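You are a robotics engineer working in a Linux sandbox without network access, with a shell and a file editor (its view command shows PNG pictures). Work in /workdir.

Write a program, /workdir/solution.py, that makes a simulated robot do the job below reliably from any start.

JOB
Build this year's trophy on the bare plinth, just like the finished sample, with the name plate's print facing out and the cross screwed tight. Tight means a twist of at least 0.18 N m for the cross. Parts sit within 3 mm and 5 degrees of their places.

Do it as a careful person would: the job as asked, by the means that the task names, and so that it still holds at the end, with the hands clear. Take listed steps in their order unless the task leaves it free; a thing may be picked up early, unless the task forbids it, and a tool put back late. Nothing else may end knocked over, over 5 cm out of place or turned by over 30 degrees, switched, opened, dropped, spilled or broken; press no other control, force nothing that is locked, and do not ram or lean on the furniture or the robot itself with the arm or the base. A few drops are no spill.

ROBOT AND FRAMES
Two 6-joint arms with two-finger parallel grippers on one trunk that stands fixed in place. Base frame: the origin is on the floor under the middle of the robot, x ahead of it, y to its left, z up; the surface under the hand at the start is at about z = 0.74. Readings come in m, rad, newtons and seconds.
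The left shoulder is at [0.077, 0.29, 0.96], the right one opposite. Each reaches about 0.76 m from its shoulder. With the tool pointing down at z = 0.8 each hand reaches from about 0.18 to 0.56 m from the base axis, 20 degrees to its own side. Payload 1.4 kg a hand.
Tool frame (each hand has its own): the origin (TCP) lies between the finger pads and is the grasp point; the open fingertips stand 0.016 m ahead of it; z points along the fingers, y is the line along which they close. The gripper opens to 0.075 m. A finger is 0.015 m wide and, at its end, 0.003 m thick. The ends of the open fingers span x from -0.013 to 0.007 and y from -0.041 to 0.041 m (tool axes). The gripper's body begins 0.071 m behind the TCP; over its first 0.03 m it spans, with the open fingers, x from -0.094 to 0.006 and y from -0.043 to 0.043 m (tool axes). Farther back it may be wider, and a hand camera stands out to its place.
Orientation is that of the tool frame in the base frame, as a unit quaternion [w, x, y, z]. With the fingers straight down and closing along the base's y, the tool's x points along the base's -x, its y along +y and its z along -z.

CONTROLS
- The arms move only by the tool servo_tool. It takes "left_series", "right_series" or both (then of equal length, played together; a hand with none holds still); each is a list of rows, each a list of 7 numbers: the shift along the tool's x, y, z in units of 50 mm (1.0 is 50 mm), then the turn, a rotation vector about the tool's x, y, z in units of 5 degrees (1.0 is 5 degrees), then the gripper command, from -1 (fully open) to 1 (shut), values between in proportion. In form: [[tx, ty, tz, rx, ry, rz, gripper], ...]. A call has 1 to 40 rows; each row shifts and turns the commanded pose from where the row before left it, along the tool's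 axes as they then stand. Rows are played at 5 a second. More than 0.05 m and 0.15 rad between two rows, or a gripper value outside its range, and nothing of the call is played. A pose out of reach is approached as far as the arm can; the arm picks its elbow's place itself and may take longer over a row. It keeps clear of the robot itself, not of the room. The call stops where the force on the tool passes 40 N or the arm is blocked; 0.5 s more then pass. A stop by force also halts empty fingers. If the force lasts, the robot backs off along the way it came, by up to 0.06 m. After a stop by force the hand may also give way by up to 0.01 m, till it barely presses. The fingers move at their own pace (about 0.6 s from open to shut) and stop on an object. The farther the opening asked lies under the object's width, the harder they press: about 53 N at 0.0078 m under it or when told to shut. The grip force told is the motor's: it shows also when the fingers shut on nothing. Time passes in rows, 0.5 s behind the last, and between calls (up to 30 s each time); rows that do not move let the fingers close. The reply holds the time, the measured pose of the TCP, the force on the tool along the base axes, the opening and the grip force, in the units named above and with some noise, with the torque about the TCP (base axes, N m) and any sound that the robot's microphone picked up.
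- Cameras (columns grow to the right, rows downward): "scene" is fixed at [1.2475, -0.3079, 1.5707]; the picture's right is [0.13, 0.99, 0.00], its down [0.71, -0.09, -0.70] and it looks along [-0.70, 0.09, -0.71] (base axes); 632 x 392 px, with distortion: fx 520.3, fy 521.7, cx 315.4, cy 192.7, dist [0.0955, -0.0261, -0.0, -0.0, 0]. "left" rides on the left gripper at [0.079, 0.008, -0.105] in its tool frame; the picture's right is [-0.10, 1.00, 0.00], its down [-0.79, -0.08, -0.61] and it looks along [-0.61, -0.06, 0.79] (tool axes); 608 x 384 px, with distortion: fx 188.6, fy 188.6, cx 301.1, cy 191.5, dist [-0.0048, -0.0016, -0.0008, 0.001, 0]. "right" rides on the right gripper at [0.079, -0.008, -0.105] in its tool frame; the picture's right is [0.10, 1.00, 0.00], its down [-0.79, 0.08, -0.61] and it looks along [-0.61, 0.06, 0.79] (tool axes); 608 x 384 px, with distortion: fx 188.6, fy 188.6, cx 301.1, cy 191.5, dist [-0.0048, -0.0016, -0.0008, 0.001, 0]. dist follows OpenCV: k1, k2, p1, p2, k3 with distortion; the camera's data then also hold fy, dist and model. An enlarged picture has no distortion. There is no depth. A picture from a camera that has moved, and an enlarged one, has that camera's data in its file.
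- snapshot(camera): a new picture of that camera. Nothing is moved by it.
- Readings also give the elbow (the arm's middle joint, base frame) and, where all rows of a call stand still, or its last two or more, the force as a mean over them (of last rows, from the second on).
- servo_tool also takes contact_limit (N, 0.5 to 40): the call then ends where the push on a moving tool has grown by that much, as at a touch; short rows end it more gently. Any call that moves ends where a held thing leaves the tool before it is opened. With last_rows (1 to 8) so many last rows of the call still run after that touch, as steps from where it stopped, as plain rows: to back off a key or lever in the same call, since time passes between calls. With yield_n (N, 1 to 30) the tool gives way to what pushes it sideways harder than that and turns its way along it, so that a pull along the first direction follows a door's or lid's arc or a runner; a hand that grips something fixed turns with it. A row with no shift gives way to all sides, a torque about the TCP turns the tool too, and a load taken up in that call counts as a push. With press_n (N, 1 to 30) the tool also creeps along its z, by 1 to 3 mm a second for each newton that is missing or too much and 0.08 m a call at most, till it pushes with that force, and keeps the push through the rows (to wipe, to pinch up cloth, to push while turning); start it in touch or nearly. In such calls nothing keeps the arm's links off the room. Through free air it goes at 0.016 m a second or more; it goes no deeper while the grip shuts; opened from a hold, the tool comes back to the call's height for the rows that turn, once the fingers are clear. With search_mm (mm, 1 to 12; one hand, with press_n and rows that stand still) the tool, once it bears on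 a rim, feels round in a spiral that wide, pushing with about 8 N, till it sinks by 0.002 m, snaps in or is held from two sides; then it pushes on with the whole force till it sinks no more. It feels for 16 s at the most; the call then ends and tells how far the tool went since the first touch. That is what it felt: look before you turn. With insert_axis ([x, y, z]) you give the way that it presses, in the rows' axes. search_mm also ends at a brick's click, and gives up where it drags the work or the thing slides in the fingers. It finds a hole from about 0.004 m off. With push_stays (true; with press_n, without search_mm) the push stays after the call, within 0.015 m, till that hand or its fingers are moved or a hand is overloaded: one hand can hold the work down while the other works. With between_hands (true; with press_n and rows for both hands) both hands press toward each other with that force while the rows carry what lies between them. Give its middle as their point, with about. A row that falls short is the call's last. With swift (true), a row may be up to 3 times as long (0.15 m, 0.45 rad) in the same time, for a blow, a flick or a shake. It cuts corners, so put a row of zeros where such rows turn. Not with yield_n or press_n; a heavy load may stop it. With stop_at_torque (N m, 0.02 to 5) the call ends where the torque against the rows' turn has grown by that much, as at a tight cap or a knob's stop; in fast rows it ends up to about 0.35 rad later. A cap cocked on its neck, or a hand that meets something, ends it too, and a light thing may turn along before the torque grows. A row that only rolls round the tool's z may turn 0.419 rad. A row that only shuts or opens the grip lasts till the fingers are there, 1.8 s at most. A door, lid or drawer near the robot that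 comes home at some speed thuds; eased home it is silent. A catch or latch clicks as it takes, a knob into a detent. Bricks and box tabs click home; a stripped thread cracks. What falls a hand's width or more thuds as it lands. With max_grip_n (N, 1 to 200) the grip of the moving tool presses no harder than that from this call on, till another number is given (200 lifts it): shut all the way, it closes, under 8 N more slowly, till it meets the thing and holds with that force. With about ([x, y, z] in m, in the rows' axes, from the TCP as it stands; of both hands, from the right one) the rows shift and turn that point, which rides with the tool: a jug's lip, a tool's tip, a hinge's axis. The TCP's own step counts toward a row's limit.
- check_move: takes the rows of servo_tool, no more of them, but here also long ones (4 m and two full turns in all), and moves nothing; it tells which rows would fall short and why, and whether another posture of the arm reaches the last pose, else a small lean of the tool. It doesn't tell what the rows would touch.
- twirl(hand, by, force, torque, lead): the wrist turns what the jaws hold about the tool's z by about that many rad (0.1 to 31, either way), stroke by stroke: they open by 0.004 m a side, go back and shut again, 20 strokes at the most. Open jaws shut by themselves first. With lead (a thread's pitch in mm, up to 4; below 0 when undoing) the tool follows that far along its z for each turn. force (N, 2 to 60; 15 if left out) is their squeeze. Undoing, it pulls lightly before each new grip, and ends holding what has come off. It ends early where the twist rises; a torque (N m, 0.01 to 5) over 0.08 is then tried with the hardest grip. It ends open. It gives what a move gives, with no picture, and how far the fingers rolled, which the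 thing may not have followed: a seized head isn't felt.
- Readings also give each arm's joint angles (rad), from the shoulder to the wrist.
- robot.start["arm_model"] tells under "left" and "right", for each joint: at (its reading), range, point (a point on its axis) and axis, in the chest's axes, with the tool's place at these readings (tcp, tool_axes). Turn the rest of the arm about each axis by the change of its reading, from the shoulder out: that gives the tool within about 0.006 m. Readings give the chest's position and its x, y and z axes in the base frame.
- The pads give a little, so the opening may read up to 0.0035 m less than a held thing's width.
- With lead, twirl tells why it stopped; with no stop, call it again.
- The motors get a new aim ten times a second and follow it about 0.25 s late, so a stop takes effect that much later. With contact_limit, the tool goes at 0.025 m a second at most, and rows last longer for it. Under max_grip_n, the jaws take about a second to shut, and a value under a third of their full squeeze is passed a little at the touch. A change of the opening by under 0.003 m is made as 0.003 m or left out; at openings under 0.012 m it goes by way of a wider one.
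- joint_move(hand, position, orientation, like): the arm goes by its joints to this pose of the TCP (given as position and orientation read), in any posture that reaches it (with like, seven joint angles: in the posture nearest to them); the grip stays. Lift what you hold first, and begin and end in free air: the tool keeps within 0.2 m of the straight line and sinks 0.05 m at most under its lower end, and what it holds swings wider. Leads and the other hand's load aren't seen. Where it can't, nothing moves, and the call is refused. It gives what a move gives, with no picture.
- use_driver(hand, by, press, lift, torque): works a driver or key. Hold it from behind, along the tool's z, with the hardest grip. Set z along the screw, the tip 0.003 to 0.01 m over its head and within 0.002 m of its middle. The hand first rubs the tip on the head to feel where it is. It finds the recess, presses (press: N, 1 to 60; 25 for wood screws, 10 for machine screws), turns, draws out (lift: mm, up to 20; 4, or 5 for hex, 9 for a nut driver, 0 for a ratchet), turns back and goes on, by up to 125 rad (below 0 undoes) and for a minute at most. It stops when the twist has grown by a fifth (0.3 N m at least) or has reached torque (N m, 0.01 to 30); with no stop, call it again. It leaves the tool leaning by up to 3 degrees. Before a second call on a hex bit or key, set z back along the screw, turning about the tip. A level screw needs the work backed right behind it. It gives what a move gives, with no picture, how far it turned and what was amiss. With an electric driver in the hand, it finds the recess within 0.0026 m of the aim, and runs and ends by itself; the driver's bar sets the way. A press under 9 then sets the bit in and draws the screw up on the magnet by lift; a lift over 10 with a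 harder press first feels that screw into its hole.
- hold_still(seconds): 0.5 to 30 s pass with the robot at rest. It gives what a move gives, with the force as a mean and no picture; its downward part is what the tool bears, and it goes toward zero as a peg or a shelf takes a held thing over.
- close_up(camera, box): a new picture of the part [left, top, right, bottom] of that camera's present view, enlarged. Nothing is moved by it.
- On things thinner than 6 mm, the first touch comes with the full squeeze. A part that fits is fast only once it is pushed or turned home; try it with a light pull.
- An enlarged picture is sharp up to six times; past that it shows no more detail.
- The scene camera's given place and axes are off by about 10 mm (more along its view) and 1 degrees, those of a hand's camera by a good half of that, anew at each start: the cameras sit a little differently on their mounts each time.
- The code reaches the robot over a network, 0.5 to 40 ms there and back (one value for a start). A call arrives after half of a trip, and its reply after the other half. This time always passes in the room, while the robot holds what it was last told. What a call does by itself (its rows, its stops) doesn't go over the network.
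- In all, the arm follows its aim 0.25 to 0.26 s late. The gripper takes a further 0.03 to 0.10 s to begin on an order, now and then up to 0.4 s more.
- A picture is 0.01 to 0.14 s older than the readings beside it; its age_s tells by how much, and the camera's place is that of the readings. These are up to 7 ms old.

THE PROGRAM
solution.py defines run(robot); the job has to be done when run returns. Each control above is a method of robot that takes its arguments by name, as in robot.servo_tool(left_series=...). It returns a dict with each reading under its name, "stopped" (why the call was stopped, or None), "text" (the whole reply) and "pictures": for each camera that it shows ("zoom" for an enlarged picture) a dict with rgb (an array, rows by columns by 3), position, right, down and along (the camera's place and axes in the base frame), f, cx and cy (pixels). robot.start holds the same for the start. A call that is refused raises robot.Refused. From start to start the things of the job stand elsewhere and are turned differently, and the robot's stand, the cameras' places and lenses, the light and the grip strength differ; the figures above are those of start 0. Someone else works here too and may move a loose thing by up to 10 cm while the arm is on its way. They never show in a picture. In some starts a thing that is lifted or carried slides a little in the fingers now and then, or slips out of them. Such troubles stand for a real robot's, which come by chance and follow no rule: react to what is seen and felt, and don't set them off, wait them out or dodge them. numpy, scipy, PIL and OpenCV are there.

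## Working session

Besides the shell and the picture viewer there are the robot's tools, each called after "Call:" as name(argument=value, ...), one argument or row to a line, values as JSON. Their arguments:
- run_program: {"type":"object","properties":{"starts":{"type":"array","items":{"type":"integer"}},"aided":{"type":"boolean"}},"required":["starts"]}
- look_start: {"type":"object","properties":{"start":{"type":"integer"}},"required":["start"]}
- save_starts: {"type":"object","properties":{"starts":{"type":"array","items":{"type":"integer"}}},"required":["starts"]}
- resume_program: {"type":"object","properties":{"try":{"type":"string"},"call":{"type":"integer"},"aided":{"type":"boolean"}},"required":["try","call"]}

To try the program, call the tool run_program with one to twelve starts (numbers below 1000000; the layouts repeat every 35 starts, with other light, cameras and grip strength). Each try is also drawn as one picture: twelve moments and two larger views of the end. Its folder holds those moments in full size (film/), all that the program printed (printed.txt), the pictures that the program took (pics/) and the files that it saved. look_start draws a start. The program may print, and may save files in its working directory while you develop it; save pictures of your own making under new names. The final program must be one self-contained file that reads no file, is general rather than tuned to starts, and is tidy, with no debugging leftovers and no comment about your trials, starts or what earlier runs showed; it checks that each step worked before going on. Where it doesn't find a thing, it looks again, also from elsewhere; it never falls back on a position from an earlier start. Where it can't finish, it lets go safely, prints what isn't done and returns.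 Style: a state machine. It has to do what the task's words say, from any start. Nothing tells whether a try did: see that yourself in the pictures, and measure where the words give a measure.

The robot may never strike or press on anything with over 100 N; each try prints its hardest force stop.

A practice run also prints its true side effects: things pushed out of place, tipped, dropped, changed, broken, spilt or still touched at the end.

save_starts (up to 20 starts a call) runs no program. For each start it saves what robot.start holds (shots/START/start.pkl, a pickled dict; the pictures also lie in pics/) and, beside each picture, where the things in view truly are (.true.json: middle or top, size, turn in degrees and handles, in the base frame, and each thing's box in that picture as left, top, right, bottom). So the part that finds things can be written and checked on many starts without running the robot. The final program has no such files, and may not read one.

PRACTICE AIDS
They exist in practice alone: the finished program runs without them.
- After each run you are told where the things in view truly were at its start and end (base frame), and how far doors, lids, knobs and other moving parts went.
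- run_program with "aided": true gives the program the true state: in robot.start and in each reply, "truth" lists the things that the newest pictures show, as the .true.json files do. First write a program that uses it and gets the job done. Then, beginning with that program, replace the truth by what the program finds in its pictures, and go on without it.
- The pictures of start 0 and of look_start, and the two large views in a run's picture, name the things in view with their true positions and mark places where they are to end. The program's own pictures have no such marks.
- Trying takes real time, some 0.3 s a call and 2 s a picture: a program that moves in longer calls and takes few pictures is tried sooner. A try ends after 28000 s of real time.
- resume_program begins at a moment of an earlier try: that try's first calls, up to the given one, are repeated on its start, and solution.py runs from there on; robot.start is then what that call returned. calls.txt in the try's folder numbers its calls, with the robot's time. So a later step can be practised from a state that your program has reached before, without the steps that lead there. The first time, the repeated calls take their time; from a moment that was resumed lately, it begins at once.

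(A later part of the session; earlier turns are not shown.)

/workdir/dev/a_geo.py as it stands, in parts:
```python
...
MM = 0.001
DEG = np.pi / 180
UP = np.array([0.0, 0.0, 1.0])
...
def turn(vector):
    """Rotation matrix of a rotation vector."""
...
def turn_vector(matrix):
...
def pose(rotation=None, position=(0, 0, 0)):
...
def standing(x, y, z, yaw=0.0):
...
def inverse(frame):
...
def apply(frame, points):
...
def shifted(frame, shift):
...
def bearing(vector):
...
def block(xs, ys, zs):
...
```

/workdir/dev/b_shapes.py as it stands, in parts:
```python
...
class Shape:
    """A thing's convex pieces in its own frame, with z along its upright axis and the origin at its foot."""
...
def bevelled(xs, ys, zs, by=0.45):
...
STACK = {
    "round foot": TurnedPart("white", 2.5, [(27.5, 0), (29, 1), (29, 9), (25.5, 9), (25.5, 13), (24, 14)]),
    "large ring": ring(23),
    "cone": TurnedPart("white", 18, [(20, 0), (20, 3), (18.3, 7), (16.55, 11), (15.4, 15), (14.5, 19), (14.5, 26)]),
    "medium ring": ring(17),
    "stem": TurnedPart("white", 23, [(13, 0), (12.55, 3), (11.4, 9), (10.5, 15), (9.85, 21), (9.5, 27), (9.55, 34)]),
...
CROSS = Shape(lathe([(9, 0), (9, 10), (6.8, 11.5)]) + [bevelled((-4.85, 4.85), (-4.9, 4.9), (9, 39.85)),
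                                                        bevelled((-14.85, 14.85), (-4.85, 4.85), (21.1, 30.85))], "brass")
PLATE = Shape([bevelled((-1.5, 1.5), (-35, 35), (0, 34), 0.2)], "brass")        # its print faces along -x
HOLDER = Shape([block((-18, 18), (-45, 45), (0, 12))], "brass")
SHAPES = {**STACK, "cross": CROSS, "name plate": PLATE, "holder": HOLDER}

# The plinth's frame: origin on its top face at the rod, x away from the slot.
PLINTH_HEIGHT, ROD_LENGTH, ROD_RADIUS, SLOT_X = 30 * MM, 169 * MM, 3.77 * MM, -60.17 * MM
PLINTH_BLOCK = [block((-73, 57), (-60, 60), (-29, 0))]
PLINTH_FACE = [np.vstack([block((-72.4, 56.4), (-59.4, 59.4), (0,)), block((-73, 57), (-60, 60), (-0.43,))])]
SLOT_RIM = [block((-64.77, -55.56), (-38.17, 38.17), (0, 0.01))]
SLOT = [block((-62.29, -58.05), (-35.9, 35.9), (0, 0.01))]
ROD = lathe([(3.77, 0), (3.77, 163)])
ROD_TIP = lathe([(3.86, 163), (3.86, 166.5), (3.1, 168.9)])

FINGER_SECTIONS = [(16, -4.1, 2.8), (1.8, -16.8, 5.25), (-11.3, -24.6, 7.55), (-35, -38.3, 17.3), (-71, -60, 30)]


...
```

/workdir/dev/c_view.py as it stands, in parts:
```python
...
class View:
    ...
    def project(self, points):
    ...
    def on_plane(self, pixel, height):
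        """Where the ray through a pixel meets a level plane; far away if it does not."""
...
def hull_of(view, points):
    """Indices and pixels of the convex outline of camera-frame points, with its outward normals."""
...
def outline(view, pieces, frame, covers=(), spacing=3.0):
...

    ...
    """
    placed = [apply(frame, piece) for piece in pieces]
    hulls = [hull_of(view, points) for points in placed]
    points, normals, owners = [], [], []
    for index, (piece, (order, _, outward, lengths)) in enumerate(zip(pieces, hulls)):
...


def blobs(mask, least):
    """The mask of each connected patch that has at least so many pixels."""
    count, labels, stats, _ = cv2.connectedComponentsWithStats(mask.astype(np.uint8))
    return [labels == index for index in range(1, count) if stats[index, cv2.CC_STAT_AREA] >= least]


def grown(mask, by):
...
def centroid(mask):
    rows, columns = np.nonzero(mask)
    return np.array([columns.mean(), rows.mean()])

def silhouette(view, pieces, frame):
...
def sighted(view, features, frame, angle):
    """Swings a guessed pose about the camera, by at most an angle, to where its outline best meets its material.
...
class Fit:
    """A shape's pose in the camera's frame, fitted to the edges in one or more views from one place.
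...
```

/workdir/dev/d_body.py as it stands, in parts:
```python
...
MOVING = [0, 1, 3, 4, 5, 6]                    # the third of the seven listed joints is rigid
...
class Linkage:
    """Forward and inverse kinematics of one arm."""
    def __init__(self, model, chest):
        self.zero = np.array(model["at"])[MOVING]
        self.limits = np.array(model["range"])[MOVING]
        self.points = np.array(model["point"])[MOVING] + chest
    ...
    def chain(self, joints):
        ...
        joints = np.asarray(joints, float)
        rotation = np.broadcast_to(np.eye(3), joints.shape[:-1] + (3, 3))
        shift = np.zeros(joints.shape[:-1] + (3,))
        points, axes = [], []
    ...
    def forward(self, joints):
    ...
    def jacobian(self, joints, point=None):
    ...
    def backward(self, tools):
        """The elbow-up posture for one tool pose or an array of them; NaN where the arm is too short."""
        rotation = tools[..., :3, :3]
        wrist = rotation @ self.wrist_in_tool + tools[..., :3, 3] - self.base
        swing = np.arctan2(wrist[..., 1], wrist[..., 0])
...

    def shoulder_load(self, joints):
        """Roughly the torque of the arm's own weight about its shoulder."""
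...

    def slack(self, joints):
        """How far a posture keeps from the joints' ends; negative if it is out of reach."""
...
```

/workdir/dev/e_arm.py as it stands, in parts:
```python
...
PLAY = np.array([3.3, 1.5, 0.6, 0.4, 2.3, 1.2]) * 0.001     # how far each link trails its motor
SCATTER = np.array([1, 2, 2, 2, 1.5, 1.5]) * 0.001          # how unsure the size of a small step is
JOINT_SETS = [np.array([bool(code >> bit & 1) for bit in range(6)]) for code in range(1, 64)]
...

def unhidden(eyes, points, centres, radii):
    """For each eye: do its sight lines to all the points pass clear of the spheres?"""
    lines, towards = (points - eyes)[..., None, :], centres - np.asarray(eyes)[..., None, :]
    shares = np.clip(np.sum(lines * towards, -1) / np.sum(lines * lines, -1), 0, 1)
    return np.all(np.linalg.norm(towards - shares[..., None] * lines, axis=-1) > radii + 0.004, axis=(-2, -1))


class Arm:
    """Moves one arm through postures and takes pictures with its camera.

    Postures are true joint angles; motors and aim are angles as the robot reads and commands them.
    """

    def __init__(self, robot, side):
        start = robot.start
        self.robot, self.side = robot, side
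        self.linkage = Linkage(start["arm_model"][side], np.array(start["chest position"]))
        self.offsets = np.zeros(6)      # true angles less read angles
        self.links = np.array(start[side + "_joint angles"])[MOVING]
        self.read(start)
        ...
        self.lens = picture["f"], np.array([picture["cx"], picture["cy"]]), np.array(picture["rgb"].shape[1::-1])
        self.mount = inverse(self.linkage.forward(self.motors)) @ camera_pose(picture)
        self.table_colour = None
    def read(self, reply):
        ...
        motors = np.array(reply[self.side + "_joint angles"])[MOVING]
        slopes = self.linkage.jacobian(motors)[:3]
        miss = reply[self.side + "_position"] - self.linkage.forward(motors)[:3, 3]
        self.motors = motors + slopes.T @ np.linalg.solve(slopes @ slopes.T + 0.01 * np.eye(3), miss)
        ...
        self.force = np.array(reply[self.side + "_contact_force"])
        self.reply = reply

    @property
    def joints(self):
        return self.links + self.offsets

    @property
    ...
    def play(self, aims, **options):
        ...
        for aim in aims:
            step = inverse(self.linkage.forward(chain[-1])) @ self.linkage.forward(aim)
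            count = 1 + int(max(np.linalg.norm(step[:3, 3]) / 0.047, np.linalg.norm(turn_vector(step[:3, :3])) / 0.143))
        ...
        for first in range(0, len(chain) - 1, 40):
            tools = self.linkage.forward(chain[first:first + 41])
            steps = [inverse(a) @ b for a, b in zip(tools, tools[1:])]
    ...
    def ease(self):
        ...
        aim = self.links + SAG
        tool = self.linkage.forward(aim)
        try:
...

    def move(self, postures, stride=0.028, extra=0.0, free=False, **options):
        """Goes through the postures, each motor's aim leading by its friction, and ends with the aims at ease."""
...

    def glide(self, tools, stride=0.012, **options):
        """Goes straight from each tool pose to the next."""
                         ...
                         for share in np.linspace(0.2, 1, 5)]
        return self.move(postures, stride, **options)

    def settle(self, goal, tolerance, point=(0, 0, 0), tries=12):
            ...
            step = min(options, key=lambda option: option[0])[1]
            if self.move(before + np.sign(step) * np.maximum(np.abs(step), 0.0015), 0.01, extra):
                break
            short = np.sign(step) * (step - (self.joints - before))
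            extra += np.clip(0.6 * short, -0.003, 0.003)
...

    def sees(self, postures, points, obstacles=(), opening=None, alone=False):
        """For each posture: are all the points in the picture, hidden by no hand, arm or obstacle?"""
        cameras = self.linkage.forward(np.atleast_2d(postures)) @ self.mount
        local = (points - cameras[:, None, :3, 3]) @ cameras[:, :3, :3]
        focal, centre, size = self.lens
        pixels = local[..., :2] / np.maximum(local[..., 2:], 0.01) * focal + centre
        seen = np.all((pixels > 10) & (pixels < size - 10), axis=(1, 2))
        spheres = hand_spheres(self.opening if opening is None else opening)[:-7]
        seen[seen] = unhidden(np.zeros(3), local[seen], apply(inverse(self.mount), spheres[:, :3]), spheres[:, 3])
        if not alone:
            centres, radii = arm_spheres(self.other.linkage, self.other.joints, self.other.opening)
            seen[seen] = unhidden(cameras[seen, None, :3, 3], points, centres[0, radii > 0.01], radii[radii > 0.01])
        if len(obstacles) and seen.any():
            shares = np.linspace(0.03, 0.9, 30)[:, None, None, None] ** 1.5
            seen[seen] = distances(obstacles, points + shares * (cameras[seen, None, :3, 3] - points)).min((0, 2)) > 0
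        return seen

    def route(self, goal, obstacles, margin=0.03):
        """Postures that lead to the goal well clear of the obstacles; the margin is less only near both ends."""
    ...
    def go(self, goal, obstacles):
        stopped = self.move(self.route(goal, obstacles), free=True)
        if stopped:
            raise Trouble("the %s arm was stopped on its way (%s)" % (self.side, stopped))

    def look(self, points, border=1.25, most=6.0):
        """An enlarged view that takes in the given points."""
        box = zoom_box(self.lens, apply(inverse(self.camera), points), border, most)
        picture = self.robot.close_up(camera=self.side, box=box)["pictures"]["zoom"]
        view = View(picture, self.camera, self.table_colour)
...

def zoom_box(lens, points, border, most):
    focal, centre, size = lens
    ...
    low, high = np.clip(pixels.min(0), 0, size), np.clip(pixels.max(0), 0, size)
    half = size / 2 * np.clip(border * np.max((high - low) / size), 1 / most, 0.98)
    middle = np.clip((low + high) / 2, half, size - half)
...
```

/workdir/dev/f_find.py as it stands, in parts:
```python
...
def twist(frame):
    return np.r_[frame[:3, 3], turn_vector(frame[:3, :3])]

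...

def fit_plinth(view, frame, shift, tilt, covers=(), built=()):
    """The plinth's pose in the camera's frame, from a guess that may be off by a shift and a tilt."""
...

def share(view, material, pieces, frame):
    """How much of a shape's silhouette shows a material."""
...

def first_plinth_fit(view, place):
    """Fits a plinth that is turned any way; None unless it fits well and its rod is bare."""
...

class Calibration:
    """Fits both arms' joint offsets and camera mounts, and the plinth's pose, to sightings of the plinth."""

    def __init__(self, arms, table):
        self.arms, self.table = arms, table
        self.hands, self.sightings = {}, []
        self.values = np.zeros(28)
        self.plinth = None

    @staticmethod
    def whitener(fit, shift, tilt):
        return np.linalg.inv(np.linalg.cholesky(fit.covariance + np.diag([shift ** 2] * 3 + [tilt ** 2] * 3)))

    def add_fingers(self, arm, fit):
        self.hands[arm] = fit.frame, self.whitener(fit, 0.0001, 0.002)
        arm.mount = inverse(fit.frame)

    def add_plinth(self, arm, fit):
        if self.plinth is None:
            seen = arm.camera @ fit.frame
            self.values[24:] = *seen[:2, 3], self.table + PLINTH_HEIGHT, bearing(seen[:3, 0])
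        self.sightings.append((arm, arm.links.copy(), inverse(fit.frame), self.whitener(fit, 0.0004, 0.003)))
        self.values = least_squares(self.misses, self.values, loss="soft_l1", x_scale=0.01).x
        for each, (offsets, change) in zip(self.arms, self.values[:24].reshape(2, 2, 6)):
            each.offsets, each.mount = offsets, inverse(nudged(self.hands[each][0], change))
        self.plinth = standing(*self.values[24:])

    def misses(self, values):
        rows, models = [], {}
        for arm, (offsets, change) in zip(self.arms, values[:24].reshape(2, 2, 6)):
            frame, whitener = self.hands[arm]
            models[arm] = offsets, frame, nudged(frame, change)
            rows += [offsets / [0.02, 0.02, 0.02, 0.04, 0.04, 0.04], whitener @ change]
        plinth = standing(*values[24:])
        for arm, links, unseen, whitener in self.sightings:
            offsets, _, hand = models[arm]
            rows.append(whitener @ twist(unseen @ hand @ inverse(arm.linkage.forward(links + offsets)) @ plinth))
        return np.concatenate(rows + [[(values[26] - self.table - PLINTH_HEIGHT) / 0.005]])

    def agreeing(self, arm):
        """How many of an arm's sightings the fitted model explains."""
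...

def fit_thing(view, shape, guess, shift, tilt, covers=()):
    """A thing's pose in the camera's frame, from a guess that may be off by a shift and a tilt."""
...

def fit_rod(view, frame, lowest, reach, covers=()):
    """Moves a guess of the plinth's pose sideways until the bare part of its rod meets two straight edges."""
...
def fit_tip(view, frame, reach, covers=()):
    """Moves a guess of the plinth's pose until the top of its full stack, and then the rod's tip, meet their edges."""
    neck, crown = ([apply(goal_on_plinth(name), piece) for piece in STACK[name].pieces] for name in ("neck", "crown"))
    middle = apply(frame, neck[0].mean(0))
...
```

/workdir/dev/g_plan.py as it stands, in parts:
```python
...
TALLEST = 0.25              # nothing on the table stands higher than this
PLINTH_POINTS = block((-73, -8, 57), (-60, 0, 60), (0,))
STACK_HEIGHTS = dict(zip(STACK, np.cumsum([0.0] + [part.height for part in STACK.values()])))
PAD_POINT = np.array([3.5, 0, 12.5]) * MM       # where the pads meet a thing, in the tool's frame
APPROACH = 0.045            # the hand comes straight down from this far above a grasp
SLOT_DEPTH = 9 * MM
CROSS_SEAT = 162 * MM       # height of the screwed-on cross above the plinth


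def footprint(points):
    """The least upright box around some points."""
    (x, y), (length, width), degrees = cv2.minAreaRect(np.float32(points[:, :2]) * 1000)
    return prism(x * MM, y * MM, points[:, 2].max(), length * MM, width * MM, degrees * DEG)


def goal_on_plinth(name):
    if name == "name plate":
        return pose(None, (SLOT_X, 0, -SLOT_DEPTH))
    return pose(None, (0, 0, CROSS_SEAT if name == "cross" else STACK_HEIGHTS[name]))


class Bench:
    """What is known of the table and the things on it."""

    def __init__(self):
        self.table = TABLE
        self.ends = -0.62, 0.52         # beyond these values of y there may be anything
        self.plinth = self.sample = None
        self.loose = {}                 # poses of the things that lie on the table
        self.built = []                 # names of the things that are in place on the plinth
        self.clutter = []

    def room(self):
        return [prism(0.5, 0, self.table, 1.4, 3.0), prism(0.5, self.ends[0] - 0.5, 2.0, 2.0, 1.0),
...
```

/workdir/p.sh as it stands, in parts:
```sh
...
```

```bash
cd /workdir && for r in 018 019 020; do echo == $r; sh p.sh $r 215 | tail -n +1 | head -22; done
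```

```text
== 018
515[-1] pick collar left 39.00 -3.79 2.42
518[0] measure collar 0.94 [ 0.74 0.57 -2.33 0.9 -2.35 0.45]
521[1] measure collar 0.74 [-0.07 0.07 -0.33 3.21 -7.47 1.62]
545[1] settle -1 [-0.91 0.24 0.45]
546[1] closed 34.20 26.60
549[2] measure collar 0.69 [-0.37 0.05 -0.55 1.82 -6.72 7.13]
551[2] watch 234 2.93 [ 0.18 0.24 -0.11] -44.27
554[3] plinth 1.00 [-0.25 1.53 0.67 6.53 10.04 -0.09]
557[4] left 0.64 [-0.33 -0.01 0.14 1.53 -0.27 2.45] rod 0.93 -3.41 -0.36
558[5] right 0.81 [ 1.01 -1.81 1.4 -28.42 12.99 -0.74] rod 0.91 -0.46 -0.24
558[5] sight [-1.79 -3.07] 12.27 tilt [-0.06 -0.46]
558[5] miss [ 1.94 2.95 -8.27]
568[5] settle 5
569[6] left 0.64 [ 0.11 0.02 -0.04 -0.84 -1.39 0.68] rod 1.00 -0.57 -0.71
570[7] right 0.76 [ 0.8 -2.63 1.92 3.81 21.46 0.06] rod 0.92 -0.15 -0.26
570[7] sight [-0.25 -0.56] 4.75 tilt [-0.26 -0.76]
570[7] miss [ 0.39 0.44 -0.75]
572[7] entered [ -0.7 0.52 -14.57] [-0.7 1.7 -1.9]
573[8] left 0.69 [ 0.16 -0.04 -0.08 -0.8 0.74 1.61] rod 1.00 -0.48 -0.67
574[9] right 0.85 [ 0.57 -2.7 2.39 10.21 24.45 3.29] rod 0.93 0.51 -2.38
574[9] sight [-0.65 -0.01] -9.70 tilt [ 1.24 -2.28]
574[9] lower to -63.70 of -63.70
== 019
[-1. -1.94 -1.88 -0.23 -0.05 0.16 0.21 0.2 0.19 0.19 0.19 0.2 0.21 0.16 -0.05 -0.23 -1.88 -1.94 -1. ] [ nan 0.04 0.04 0.04 0.04 0.04 0.04 0.04 0.04 0.04 0.04 0.04 0.04 0.04 0.04 0.04 0.04 0.04 nan]
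781[-1] watch 292 2.88 [ 0.27 -0.12 -0.12] 70.26
784[0] plinth 1.00 [ 0.22 -3.23 0.5 -7.09 2.8 -2.59]
787[1] tip 0.69 0.95 [-0.28 -0.07 0.39 0. -0.02 0. ]
787[1] right 1.00 [-0.04 -0.34 0.08 -8.56 -1.9 9.82] rod 0.95 3.93 -0.91
788[2] tip 0.77 0.00 [0. 0. 0. 0. 0. 0.]
788[2] left 0.96 [ 1.66 2.65 -0.15 5.72 10.55 0.08] rod 0.77 -2.04 0.15
788[2] sight [-4.28 -0.36] 7.08 tilt [ 0.89 -0.22]
788[2] miss [ 4.52 0.38 -3.05]
806[2] settle 9
807[3] tip 0.74 0.75 [-0.06 -0. 0.06 0. -0. 0. ]
807[3] right 0.99 [ -0.12 -0.65 0.02 -14.68 6.78 5.53] rod 0.75 0.34 0.67
808[4] tip 0.86 0.00 [0. 0. 0. 0. 0. 0.]
808[4] left 0.92 [3.45 1.22 0.16 6.77 6.94 0.63] rod 0.86 -0.20 -1.30
808[4] sight [-0.37 -0.06] 4.13 tilt [-1.01 -0.99]
808[4] miss [ 0.61 0.08 -0.1 ]
810[4] settle 1
811[5] tip 0.74 0.79 [-0.13 0.03 0. -0. -0.01 0. ]
811[5] right 0.98 [ 0. -0.14 0.04 -2.66 0. 0.9 ] rod 0.79 0.26 0.81
812[6] tip 0.89 0.00 [0. 0. 0. 0. 0. 0.]
812[6] left 0.94 [ 3.38 1.33 -0.51 9.3 9.78 -0.15] rod 0.89 -0.17 -1.36
812[6] sight [-0.29 -0.06] 3.84 tilt [-1.16 -0.98]
== 020
822[-1] turn -66.63 [-1.06 -0.08 -3.18] [-1.4 -0.5 -0.2] [0.06, 0.05, 0.06] truth [([0.378, -0.01, 0.958], 94.0, 0, [0.938, 0.978]), ([0.37, -0.01, 0.84], -90.0, 0, [0.74, 0.939])]
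{'name': 'cross', 'centre': [0.378, -0.01, 0.958], 'size': [0.03, 0.018, 0.04], 'yaw': 94.0, 'tilt': 0, 'foot_top_z': [0.938, 0.978]} truth [([0.378, -0.01, 0.958], 94.0, 0, [0.938, 0.978]), ([0.37, -0.01, 0.84], -9
833[0] measure cross 0.93 [ 0.04 1.77 0.48 -2.42 -0.37 -7.24]
843[0] settle 5
844[0] closed 9.00 53.80 [0.5 0.4 1.4] [-0.01, -0.04, -0.02]
846[0] turn 0 -32.18 [1.56 0.22 0.15] [ 0.2 -0.1 -0.7] [-0.07, -0.01, -0.02] 9.00 truth [([0.378, -0.01, 0.957], 62.0, 0, [0.937, 0.977]), ([0.37, -0.01, 0.84], -90.0, 0, [0.74, 0.939])]
849[0] turn 0 -64.70 [ 2.48 -0.61 0.24] [1.5 0.6 0.4] [0.0, 0.04, 0.03] 8.80 truth [([0.378, -0.01, 0.957], 30.0, 0, [0.937, 0.977]), ([0.37, -0.01, 0.84], -90.0, 0, [0.74, 0.94])]
852[0] turn 0 -97.09 [ 1.58 -1.99 -0.62] [0.6 1.6 0.2] [-0.01, 0.0, -0.02] 8.80 truth [([0.378, -0.01, 0.957], -2.0, 0, [0.937, 0.977]), ([0.37, -0.01, 0.84], -90.0, 0, [0.74, 0.939])]
855[1] measure cross 0.95 [-2.18 0.51 0.7 4.72 -0.61 9.56] truth [([0.378, -0.01, 0.957], -2.0, 0, [0.937, 0.977]), ([0.37, -0.01, 0.84], -90.0, 0, [0.74, 0.939])]
859[2] measure cross 0.91 [-0.91 -0.02 0.73 5.25 0.06 -8.33]
867[2] settle 4
868[2] closed 9.00 53.90 [-0.9 0. -0.2] [0.07, -0.04, 0.02]
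870[2] turn 1 -29.76 [ 0.26 0.07 -0.44] [-0.4 0.6 0. ] [0.13, -0.09, -0.01] 9.00 truth [([0.378, -0.01, 0.957], -32.0, 0, [0.937, 0.977]), ([0.37, -0.01, 0.84], -90.0, 0, [0.74, 0.939])]
873[2] turn 1 -59.68 [-0.27 0.45 -0.16] [0.7 0.6 0. ] [-0.01, 0.05, -0.01] 9.00 truth [([0.378, -0.01, 0.957], -62.0, 0, [0.937, 0.977]), ([0.37, -0.01, 0.84], -90.0, 0, [0.74, 0.939])]
876[2] turn 1 -89.41 [-1.01 0.05 -0.87] [-0.4 0.8 0.2] [0.02, -0.06, 0.03] 9.00 truth [([0.378, -0.01, 0.957], -92.0, 0, [0.937, 0.977]), ([0.37, -0.01, 0.84], -90.0, 0, [0.74, 0.939])]
879[3] measure cross 0.90 [-0.32 -0.04 0.74 0.27 2.42 0.56] truth [([0.378, -0.01, 0.957], -92.0, 0, [0.937, 0.977]), ([0.37, -0.01, 0.84], -90.0, 0, [0.74, 0.939])]
883[4] measure cross 0.88 [-1.27 0.63 0.82 -0.49 2.23 14.5 ]
901[4] settle 9
902[4] closed 9.00 53.70 [0. 0.3 0.1] [-0.01, 0.06, 0.01]
904[4] turn 2 -30.24 [0.69 0.13 0.04] [ 0.4 0.4 -0.1] [0.05, 0.01, -0.02] 9.00 truth [([0.378, -0.01, 0.957], -123.0, 0, [0.937, 0.977]), ([0.37, -0.01, 0.84], -90.0, 0, [0.74, 0.939])]
907[4] turn 2 -60.10 [0.94 0.1 0.23] [1.6 1.3 0.3] [0.0, 0.05, 0.01] 9.00 truth [([0.378, -0.01, 0.957], -153.0, 0, [0.937, 0.977]), ([0.37, -0.01, 0.84], -90.0, 0, [0.74, 0.939])]
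910[4] turn 2 -90.45 [ 0.62 -0.68 -0.16] [1.2 2.2 0.4] [0.01, 0.07, 0.01] 9.00 truth [([0.378, -0.01, 0.957], 177.0, 0, [0.937, 0.977]), ([0.37, -0.01, 0.84], -90.0, 0, [0.74, 0.939])]
```

```bash
cd /workdir && sh p.sh 029 200 | head -12; sh p.sh 026 150 | head -24
```

```text
1339[-1] -1.18 0.02 55.00 -40.00
1343[0] plinth 0.70 [ 0.51 -1.27 -1.1 -2.02 -7.78 -6.05]
1349[0] press 6 [ 2.39 -0.13 -1.11] [-1. 0. 6.]
1351[0] press 14 [ 0.63 1.62 -3.58] [-1.2 0.6 12.7]
1353[0] press 22 [-1.96 3.26 -5.72] [-0.4 0.1 19.4]
1354[1] measure cross 0.91 [ -0.17 -0.4 -0.16 5.08 5.21 -19.97]
1358[1] settle 2
1359[1] closed 9.00 [-0.5 -0.4 0.2] [0.05, -0.01, 0.14]
1360[1] play [-0.11, -0.01, 0.67] tau [-0.39 0.09 -0.93 -0.66 0. -0.6 ] dq [ -8.86 22.91 -23.62 26.82 -38.1 -70.37]
1361[1] play [0.11, 0.03, 0.26] tau [ 0.1 -0.07 -0.23 -0.17 -0.2 -0.11] dq [ 0.6 -0.74 0.7 -0.57 -2.34 -2.9 ]
1362[1] still [0.07, 0.08, 0.27] tau [-0.28 0.06 0.15 0.1 -0.07 -0.12] dq [-0.31 -0.51 1.12 -1.75 -4.63 -7.91]
1362[1] turn -26.72 -30.00 [ 1.83 0.05 -0.16] [ 0.5 -1.3 -0.1] [0.07, 0.08, 0.27] 9.70 [-0.4, 0.3, 20.6] truth [(0.952, -21.0), (0.84, -92.0)] 65.0
1339[-1] -1.18 0.02 55.00 -40.00
1343[0] plinth 0.98 [ -0.02 -1.75 -1.05 -11.05 1.99 -26.17]
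1346[0] pressed 2.20 [26.95 -8.74 -3.07] [-1.6 4.7 10.7]
 er_force: 0.0
right_joint angles: [0.496, 0.175, 0.0, 1.808, 0.532, 0.771, -0.813]
right_elbow: [0.1179, -0.269, 1.2201]
left joints allow a turn about the tool's z of: [1.222, -2.793]
chest position: [0.0, 0.0001, 0.9601]
chest axes: [[1.0, 0.0, 0.0001], [0.0, 1.0, -0.0001], [-0.0001, 0.0001, 1.0]]
1347[1] measure cross 0.94 [ 0.14 -0.49 -0.04 4.5 2.85 -37.19]
1355[1] settle 4
1356[1] closed 9.00 [-1.1 0.1 -0.6] [0.04, 0.03, 0.14]
1358[1] turn -3.48 -5.04 [0.48 0.71 0.2 ] [-0.7 0.2 0.6] [0.0, 0.04, 0.12] 9.00 [-4.3, 9.0, 14.5] truth [(0.952, -4.0), (0.84, -92.0)] 65.0
1361[1] turn -8.91 -10.09 [0.81 0.63 0.35] [ 0.1 -0.2 -0.3] [0.04, 0.03, 0.13] 9.00 [-4.2, 8.7, 16.0] truth [(0.952, -9.0), (0.84, -92.0)] 65.0
1364[1] turn -13.61 -15.13 [ 0.65 0.41 -0.05] [-0.7 -1.1 0.6] [0.02, 0.0, 0.16] 9.00 [-3.1, 8.8, 15.8] truth [(0.952, -13.0), (0.84, -92.0)] 65.0
1367[1] turn -18.64 -20.18 [ 0.8 0.45 -0.13] [-1.5 -0.8 -0.4] [-0.01, 0.03, 0.14] 9.10 [-3.1, 9.0, 15.9] truth [(0.952, -18.0), (0.84, -92.0)] 65.0
1370[1] turn -23.20 -25.22 [0.96 0.2 0.16] [-0.3 -0.4 0.6] [0.13, 0.09, 0.26] 9.10 [-3.2, 9.9, 15.6] truth [(0.952, -22.0), (0.84, -92.0)] 65.0
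1373[1] turn -27.59 -30.26 [ 1.57 -0.13 0.08] [-0.5 -1.7 -1. ] [0.19, 0.05, 0.26] 9.80 [-2.8, 9.9, 16.4] truth [(0.952, -22.0), (0.84, -92.0)] 65.0
1376[1] turn -32.44 -35.31 [ 1.33 -0.54 0.32] [ 0.3 -1.5 -0.2] [0.1, 0.01, 0.25] 10.50 [-3.6, 9.6, 16.9] truth [(0.952, -22.0), (0.84, -92.0)] 65.0
1379[1] turn -37.46 -40.35 [ 1.02 -0.44 0.31] [-1.4 -1.5 1.2] [0.17, 0.03, 0.29] 11.10 [-4.5, 9.5, 15.7] truth [(0.952, -22.0), (0.84, -92.0)] 65.0
1382[1] turn -42.86 -45.40 [ 0.45 -0.96 0.23] [ 0.1 -0.9 0.2] [0.16, 0.06, 0.26] 11.60 [-4.8, 8.5, 15.4] truth [(0.952, -22.0), (0.84, -92.0)] 64.0
1385[1] turn -48.29 -50.44 [-0.59 -1. 0.44] [ 0. -1.9 0.6] [0.17, 0.03, 0.24] 12.00 [-4.0, 9.4, 17.0] truth [(0.952, -22.0), (0.84, -92.0)] 64.0
1388[1] turn -53.36 -55.48 [-1.09 -1.47 0.68] [-0.1 -1.2 0. ] [0.16, 0.05, 0.16] 12.50 [-3.1, 9.6, 17.4] truth [(0.952, -22.0), (0.84, -92.0)] 64.0
1391[1] turn -58.20 -60.53 [-1.88 -1.2 0.37] [-0.3 -1.3 -0.1] [0.13, 0.04, 0.18] 12.60 [-3.9, 9.1, 16.3] truth [(0.952, -22.0), (0.84, -92.0)] 64.0
```

```bash
cd /workdir && mkdir -p bak && cp -r dev bak/dev_1 && python3 - <<'E'
def edit(p,*pairs):
    s=open(p).read()
    for a,b in pairs:
        assert s.count(a)==1,(p,a,s.count(a))
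        s=s.replace(a,b)
    open(p,'w').write(s)
def between(p,a,b,new):
    s=open(p).read();i=s.index(a);j=s.index(b,i) if b else len(s);open(p,'w').write(s[:i]+new+s[j:])
open('dev/ed.py','w').write('''def edit(p,*pairs):
    p='/workdir/dev/'+p+'.py';s=open(p).read()
    for a,b in pairs:
        assert s.count(a)==1,(p,a,s.count(a))
        s=s.replace(a,b)
    open(p,'w').write(s)
def between(p,a,b,new):
    p='/workdir/dev/'+p+'.py';s=open(p).read();i=s.index(a);j=s.index(b,i) if b else len(s);open(p,'w').write(s[:i]+new+s[j:])
''')
edit('dev/d_body.py',
('''        self.zero = np.array(model["at"])[MOVING]
''','''        self.stand = np.eye(4)          # how the arm's mount lies off its place
        self.zero = np.array(model["at"])[MOVING]
'''),
('''np.broadcast_to(np.eye(3), joints.shape[:-1] + (3, 3))
        shift = np.zeros(joints.shape[:-1] + (3,))''','''np.broadcast_to(self.stand[:3, :3], joints.shape[:-1] + (3, 3))
        shift = np.broadcast_to(self.stand[:3, 3], joints.shape[:-1] + (3,))'''),
('''        rotation = tools[..., :3, :3]
        wrist =''','''        tools = inverse(self.stand) @ tools
        rotation = tools[..., :3, :3]
        wrist ='''))
between('dev/d_body.py','    def shoulder_load','    def slack','''    def weight_torques(self, joints):
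        """Roughly the torque of the arm's own weight about each joint."""
        tool, points, axes = self.chain(joints)
        lumps = ((10.3, points[..., 2, :], 2), (13.7, points[..., 3, :], 3), (5.4, tool[..., :3, 3], 4))
        return sum(np.sum(axes * np.cross(place[..., None, :] - points, -weight * UP), -1) * (np.arange(6) < borne_by)
                   for weight, place, borne_by in lumps)

''')
between('dev/e_arm.py','def unhidden','class Arm','''def unhidden(eyes, points, centres, radii):
    """For each eye and its point: does the sight line pass clear of the spheres?"""
    lines = points - eyes
    lengths = np.sum(lines ** 2, 1)[:, None]
    along = lines @ centres.T - np.sum(lines * eyes, 1)[:, None]
    away = np.sum(centres ** 2, 1) - 2 * eyes @ centres.T + np.sum(eyes ** 2, 1)[:, None]
    shares = np.clip(along / lengths, 0, 1)
    return np.all(away - 2 * shares * along + shares ** 2 * lengths > (radii + 0.004) ** 2, axis=1)


def unblocked(eyes, points, obstacles, margin=0.0):
    """For each eye and its point: does the sight line pass clear of the obstacles?"""
    shares = np.linspace(0.03, 0.9, 30)[:, None, None] ** 1.5
    return distances(obstacles, points + shares * (eyes - points)).min(0) > margin


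''')
edit('dev/e_arm.py',
('''        self.linkage = Linkage(start["arm_model"][side], np.array(start["chest position"]))
        self.offsets = np.zeros(6)      # true angles less read angles
''','''        self.linkage, self.as_read = (Linkage(start["arm_model"][side], np.array(start["chest position"])) for _ in range(2))
        self.offsets = np.zeros(6)      # true angles less read angles, without load
        self.flex = np.zeros(6)         # more of that for each N m on a joint
'''),
('inverse(self.linkage.forward(self.motors)) @ camera_pose','inverse(self.as_read.forward(self.motors)) @ camera_pose'),
('''self.linkage.jacobian(motors)[:3]
        miss = reply[self.side + "_position"] - self.linkage.forward(motors)''','''self.as_read.jacobian(motors)[:3]
        miss = reply[self.side + "_position"] - self.as_read.forward(motors)'''),
('''        self.reply = reply

    @property
    def joints(self):
        return self.links + self.offsets
''','''        self.twist = reply[self.side + "_ft_torque"][2]
        self.reply = reply

    def bent(self, links):
        """The true posture for the links' read angles."""
        return links + self.offsets + self.flex * self.linkage.weight_torques(links + self.offsets)

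    @property
    def joints(self):
        return self.bent(self.links)
'''),
('inverse(self.linkage.forward(chain[-1])) @ self.linkage.forward(aim)','inverse(self.as_read.forward(chain[-1])) @ self.as_read.forward(aim)'),
('self.linkage.forward(chain[first','self.as_read.forward(chain[first'),
('tool = self.linkage.forward(aim)','tool = self.as_read.forward(aim)'))
between('dev/e_arm.py','    def move(','    def glide','''    def follow(self, postures, stride, extra=0.0):
        """Goes through the postures, each motor's aim leading by its friction."""
        if np.any(self.linkage.slack(np.array(postures)) < -0.02):
            raise Trouble("the %s arm cannot reach that far" % self.side)
        start = self.joints
        path = self.paced(np.vstack([start, postures]), stride)
        torques = self.linkage.weight_torques(path)
        bands = DEAD_BAND + PLAY + extra + LOADED_BAND * np.abs(torques)
        path = self.links + path - start - self.flex * (torques - self.linkage.weight_torques(start))
        reached, aim, ways, aims = self.links, self.aim, np.zeros(6), []
        for links, band in zip(path, bands):
            moves = np.abs(links - reached) > 0.001
            ways = np.where(moves, np.sign(links - reached), ways)
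            reached = np.where(moves, links, reached)
            aim = np.where(moves, links + ways * band + SAG, aim)
            aims.append(aim)
        self.links = np.where(ways, reached - ways, self.links)
        stopped = self.play(aims)
        if stopped:
            raise Trouble("the %s arm was stopped (%s)" % (self.side, stopped))

    def move(self, postures, stride=0.028, extra=0.0, free=False):
        """Follows the postures and ends with the aims at ease, so that no joint creeps on."""
        self.follow(postures, stride, extra)
        if free:
            self.ease()
        else:
            self.play([self.links + SAG])

    def press(self, point, force):
        """Pushes with a point of the hand by aiming beyond it, as far as the joints give under that force."""
        give = self.linkage.jacobian(self.joints, apply(self.tool, point))[:3].T @ force / STIFFNESS
        aim = self.links + SAG + give
        self.play([*np.linspace(self.aim, aim, 8)[1:], aim, aim])

''')
edit('dev/e_arm.py',
('''        return self.move(postures, stride, **options)''','''        self.move(postures, stride, free=free)'''),
('def glide(self, tools, stride=0.012, **options)','def glide(self, tools, stride=0.012, free=False)'),
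('''            if self.move(before + np.sign(step) * np.maximum(np.abs(step), 0.0015), 0.01, extra):
                break
''','''            self.move([before + np.sign(step) * np.maximum(np.abs(step), 0.0015)], 0.01, extra)
'''),
('''        stopped = self.move(self.route(goal, obstacles), free=True)
        if stopped:
            raise Trouble("the %s arm was stopped on its way (%s)" % (self.side, stopped))
''','''        self.move(self.route(goal, obstacles), free=True)
'''),
('SCATTER = ','STIFFNESS = np.array([80.0, 80, 80, 10, 10, 10])            # N m for each radian between aim and motor\nSCATTER = '))
between('dev/e_arm.py','    def sees(','    def route','''    def sees(self, postures, points, obstacles=(), opening=None, alone=False):
        """For each posture and point: is the point in the picture, hidden by no hand, arm or obstacle?"""
        cameras = self.linkage.forward(np.atleast_2d(postures)) @ self.mount
        eyes, points = np.broadcast_arrays(cameras[:, None, :3, 3], points)
        local = (points - eyes) @ cameras[:, :3, :3]
        focal, centre, size = self.lens
        pixels = local[..., :2] / np.maximum(local[..., 2:], 0.01) * focal + centre
        seen = np.all((pixels > 10) & (pixels < size - 10), axis=2)
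        spheres = hand_spheres(self.opening if opening is None else opening)[:-7]
        seen[seen] = unhidden(0 * local[seen], local[seen], apply(inverse(self.mount), spheres[:, :3]), spheres[:, 3])
        if not alone:
            centres, radii = arm_spheres(self.other.linkage, self.other.joints, self.other.opening)
            seen[seen] = unhidden(eyes[seen], points[seen], centres[0], radii)
        if len(obstacles):
            seen[seen] = unblocked(eyes[seen], points[seen], obstacles)
        return seen

''')
edit('dev/e_arm.py',('''    def look(self, points, border=1.25, most=6.0):
        """An enlarged view that takes in the given points."""
        box = zoom_box(self.lens, apply(inverse(self.camera), points), border, most)
''','''    def look(self, points=None, border=1.25):
        """An enlarged view that takes in the given points; without points, the widest view."""
        local = block((-900, 900), (-900, 900), (100,)) if points is None else apply(inverse(self.camera), points)
        box = zoom_box(self.lens, local, border)
'''),('def zoom_box(lens, points, border, most)','def zoom_box(lens, points, border)'),('1 / most','1 / 6'))

between('dev/f_find.py','class Calibration','def fit_thing','''class Calibration:
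    """Fits the arms' errors and the plinth's pose to sightings of the plinth.

    The values: for each arm six joint offsets, the flex of three joints and six for its camera's mount;
    then two for the tilt of the robot's stand and four for the plinth.
    """

    USUAL = np.r_[np.zeros(6), 0.001, 0.003, 0.005]
    SPREAD = np.array([0.02, 0.02, 0.02, 0.05, 0.04, 0.04, 0.001, 0.004, 0.008])

    def __init__(self, arms, table):
        self.arms, self.table = arms, table
        self.hands, self.sightings = {}, {arm: [] for arm in arms}
        self.values = np.r_[np.tile(np.r_[self.USUAL, np.zeros(6)], 2), np.zeros(6)]
        self.plinth = None

    @staticmethod
    def whitener(fit, shift, tilt):
        return np.linalg.inv(np.linalg.cholesky(fit.covariance + np.diag([shift ** 2] * 3 + [tilt ** 2] * 3)))

    def add_fingers(self, arm, fit):
        self.hands[arm] = fit.frame, self.whitener(fit, 0.0001, 0.002)
        arm.mount = inverse(fit.frame)

    def add_plinth(self, arm, fit):
        if self.plinth is None:
            seen = arm.camera @ fit.frame
            self.values[32:] = *seen[:2, 3], self.table + PLINTH_HEIGHT, bearing(seen[:3, 0])
        self.sightings[arm].append((arm.links.copy(), inverse(fit.frame), self.whitener(fit, 0.0006, 0.003)))
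        self.values = least_squares(self.misses, self.values, loss="soft_l1", f_scale=2, x_scale=0.01, max_nfev=25).x
        self.adopt(self.values)

    def adopt(self, values):
        middle = np.mean([arm.linkage.base for arm in self.arms], 0)
        for arm, own in zip(self.arms, values[:30].reshape(2, 15)):
            arm.offsets, arm.flex = own[:6], np.r_[0, own[6:9], 0, 0]
            arm.mount = inverse(nudged(self.hands[arm][0], own[9:]))
            arm.linkage.stand = pose(turn([*values[30:32], 0]), middle) @ pose(None, -middle)
        self.plinth = standing(*values[32:])

    def sighting_misses(self, arm):
        if not self.sightings[arm]:
            return np.zeros((0, 6))
        links, unseen, whiteners = map(np.array, zip(*self.sightings[arm]))
        errors = unseen @ np.linalg.inv(arm.linkage.forward(arm.bent(links)) @ arm.mount) @ self.plinth
        return (whiteners @ twist(errors)[..., None])[..., 0]

    def misses(self, values):
        self.adopt(values)
        rows = [values[30:32] / 0.03, [(values[34] - self.table - PLINTH_HEIGHT) / 0.005]]
        for arm, own in zip(self.arms, values[:30].reshape(2, 15)):
            rows += [(own[:9] - self.USUAL) / self.SPREAD, self.hands[arm][1] @ own[9:], self.sighting_misses(arm).ravel()]
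        return np.concatenate(rows)

    def agreeing(self, arm):
        """How many of an arm's sightings the fitted model explains."""
        return int(np.sum(np.linalg.norm(self.sighting_misses(arm), axis=1) < 8))


''')
edit('dev/f_find.py',('np.r_[frame[:3, 3], turn_vector(frame[:3, :3])]','np.concatenate([frame[..., :3, 3], turn_vector(frame[..., :3, :3])], -1)'))
between('dev/f_find.py','def first_plinth_fit','class Calibration','''def first_plinth_fit(view, place, built=()):
    """Fits a plinth that is turned any way; None unless it fits well and its rod is as bare or as full as told."""
    guesses = [inverse(view.camera) @ pose(turn([0, 0, yaw]), place + 0.01 * UP) @ pose(None, (0.008, 0, 0))
               for yaw in np.arange(0, 360, 15) * DEG]
    marks = [(PLINTH_BLOCK, "dark"), (front_of_plinth(built), "brass")]
    ranked = sorted((sighted(view, marks, guess, 0.1) for guess in guesses), key=lambda found: -found[0])
    fit = max((fit_plinth(view, frame, 0.015, 0.04, (), built) for _, frame in ranked[:3]), key=lambda fit: fit.support)
    shown = [share(view, STACK[name].material, placed(name), fit.frame) > 0.4 for name in ("round foot", "cone", "crown")]
    note('first',place,fit.support,shown,fit=(PLINTH_BLOCK,fit.frame))
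    return fit if fit.support > 0.6 and shown[1] == ("cone" in built) and shown[2] >= ("crown" in built) else None


''')
between('dev/f_find.py','def fit_plinth','def share','''def front_of_plinth(built):
    """The brass at the plinth's front: the slot's rim, and the plate once it stands in it."""
    return SLOT_RIM + ([apply(goal_on_plinth("name plate"), PLATE_TOP)] if "name plate" in built else [])


def fit_plinth(view, frame, shift, tilt, covers=(), built=()):
    """The plinth's pose in the camera's frame, from a guess that may be off by a shift and a tilt."""
    spread = [shift] * 3 + [tilt] * 3
    reach = shift / np.linalg.norm(frame[:3, 3])
    stack = [np.vstack(placed(name)) for name in built if name != "name plate"]
    front = front_of_plinth(built)
    _, frame = sighted(view, [(PLINTH_BLOCK, "dark"), (front, "brass")], frame, 2 * (reach + tilt))
    if shift > 0.004:
        hidden = list(covers) + [apply(frame, piece) for piece in stack]
        frame = Fit([(view, PLINTH_BLOCK, "dark", hidden + [apply(frame, piece) for piece in front[1:]]),
                     (view, front, "brass", hidden)], frame, spread, (30, 15, 8)).frame
    covers = list(covers) + [apply(frame, piece) for piece in stack + front[1:]]
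    hidden = covers + [apply(frame, ROD[0])]
    features = [(view, PLINTH_FACE, None, hidden), (view, SLOT_RIM, "brass", hidden)]
    frame = Fit(features, frame, spread, (10, 5, -3)).frame
    return Fit(features + [(view, SLOT, None, hidden), (view, ROD + ROD_TIP, None, covers)], frame, spread, (-4, -3, -2))


''')
edit('dev/f_find.py',('''([apply(goal_on_plinth(name), piece) for piece in STACK[name].pieces] for name in ("neck", "crown"))''','''placed("neck"), placed("crown")'''),
('def fit_rod(','''def patches(view, least):
    """The patches of brass and white in a view, with their holes filled."""
    mask = grown(grown(view.maps["brass"] + view.maps["white"] > 0.5, 1), -1).astype(np.uint8)
    cv2.drawContours(mask, cv2.findContours(mask, cv2.RETR_EXTERNAL, cv2.CHAIN_APPROX_SIMPLE)[0], -1, 1, cv2.FILLED)
    return blobs(mask, least)


def identify(view, patch, table, names, covers):
    """Which of the named things lies on the table where a patch is, and its pose; None if none of them fits."""
    into, middle, ranked = inverse(view.camera), centroid(patch), []
    material = "brass" if view.maps["brass"][patch].mean() > 0.3 else "white"
    for name, rest in ((name, rest) for name in names if AT_REST[name].material == material for rest in rests(name)):
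        shape = AT_REST[name]
        height = table + apply(rest, shape.middle)[2]
        place = view.on_plane(middle, height)
        frame = shifted(rest, (*place[:2], table))
        mask = silhouette(view, shape.pieces, into @ frame)
        if 0.4 * patch.sum() < mask.sum() < 2.5 * patch.sum():
            frame = shifted(frame, place - view.on_plane(centroid(mask), height))
            mask = silhouette(view, shape.pieces, into @ frame)
            ranked.append((np.sum(mask & patch) / np.sum(mask | patch), name, frame))
    found = []
    for _, name, frame in sorted(ranked, key=lambda guess: -guess[0])[:3]:
        shape = AT_REST[name]
        fit = fit_thing(view, shape, into @ frame, 0.004, looseness(name, frame, 0.1), covers)
        mask = silhouette(view, shape.pieces, fit.frame)
        found.append((np.sum(mask & patch) / np.sum(mask | patch), fit.support, name, frame, view.camera @ fit.frame))
    if not found:
        return None
    overlap, support, name, frame, seen = max(found, key=lambda guess: guess[0] + 0.3 * guess[1])
    note('identify',[(f[2],round(float(f[0]),2),round(f[1],2)) for f in found],fit=(AT_REST[name].pieces,into@seen))
    if overlap < 0.7 or support < 0.55:
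        return None
    height, middle = apply(frame, AT_REST[name].middle)[2], apply(seen, AT_REST[name].middle)
    frame = followed(frame, seen, AT_REST[name].middle)
    return name, shifted(frame, view.on_plane(view.project(apply(into, middle)), height) - middle)


def looseness(name, frame, yaw):
    """How far a resting thing may be turned from a guess, about each of its own axes."""
    return 0.01 + yaw * np.abs(frame[2, :3]) * (name not in STACK or abs(frame[2, 2]) < 0.95)


def followed(frame, seen, middle):
    """A resting pose, moved and turned about the upright to where its thing was seen."""
    turned = pose(turn(turn_vector(seen[:3, :3] @ frame[:3, :3].T) * UP) @ frame[:3, :3])
    return shifted(turned, apply(seen, middle) - apply(turned, middle))


def fit_rod('''))
edit('dev/b_shapes.py',
('''SHAPES = {**STACK, "cross": CROSS, "name plate": PLATE, "holder": HOLDER}
''','''PLATE_TOP = bevelled((-1.5, 1.5), (-35, 35), (9, 34), 0.2)                      # what a slot leaves in view
SHAPES = {"name plate": PLATE, **STACK, "cross": CROSS}                         # in the order of the work
HOLDER = block((-18, 18), (-45, 45), (-3, 9))
AT_REST = {**SHAPES, "name plate": Shape([HOLDER, PLATE_TOP], "brass", [PLATE_TOP]), "holder": Shape([HOLDER], "brass")}
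'''),
('HOLDER = Shape([block((-18, 18), (-45, 45), (0, 12))], "brass")\n',''),
('''
FINGER_SECTIONS =''','''PLINTH_POINTS = block((-73, -8, 57), (-60, 0, 60), (0,))
STACK_HEIGHTS = dict(zip(STACK, np.cumsum([0.0] + [part.height for part in STACK.values()])))
SLOT_DEPTH = 9 * MM
CROSS_SEAT = 162 * MM       # height of the screwed-on cross above the plinth
THREAD_PITCH = 1.25 * MM
CROSS_TILT = 98 * DEG       # the cross lies on the rim of its foot and on its top


def goal_on_plinth(name):
    if name == "name plate":
        return pose(None, (SLOT_X, 0, -SLOT_DEPTH))
    return pose(None, (0, 0, CROSS_SEAT if name == "cross" else STACK_HEIGHTS[name]))


def placed(name):
    """A thing's pieces in their place on the plinth."""
    return [apply(goal_on_plinth(name), piece) for piece in SHAPES[name].pieces]


def rests(name):
    """The poses in which a thing may lie at the origin of a level plane."""
    if name in STACK:
        rotations = [np.eye(3)]
    elif name == "cross":
        rotations = [turn(yaw * UP) @ turn([CROSS_TILT, 0, 0]) for yaw in np.arange(0, 360, 12) * DEG]
    else:
        rotations = [turn(yaw * UP) for yaw in np.arange(-90, 90, 10) * DEG]
    shape = AT_REST[name]
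    return [pose(rotation, -np.r_[rotation[:2] @ shape.middle, np.min(shape.points @ rotation[2])]) for rotation in rotations]


FINGER_SECTIONS ='''))
edit('dev/c_view.py',('''    rows, columns = np.nonzero(mask)
    return np.array([columns.mean(), rows.mean()])''','''    moments = cv2.moments(mask.astype(np.uint8))
    return np.array([moments["m10"], moments["m01"]]) / max(moments["m00"], 1)'''),
('''    return [labels == index for index in range(1, count) if stats[index, cv2.CC_STAT_AREA] >= least]''','''    return [labels == index for index in range(1, count) if stats[index, cv2.CC_STAT_AREA] >= least]'''),
('''    placed = [apply(frame, piece) for piece in pieces]
    hulls = [hull_of(view, points) for points in placed]
''','''    hulls = [hull_of(view, apply(frame, piece)) for piece in pieces]
'''))
E
```

```text
(no output)
```

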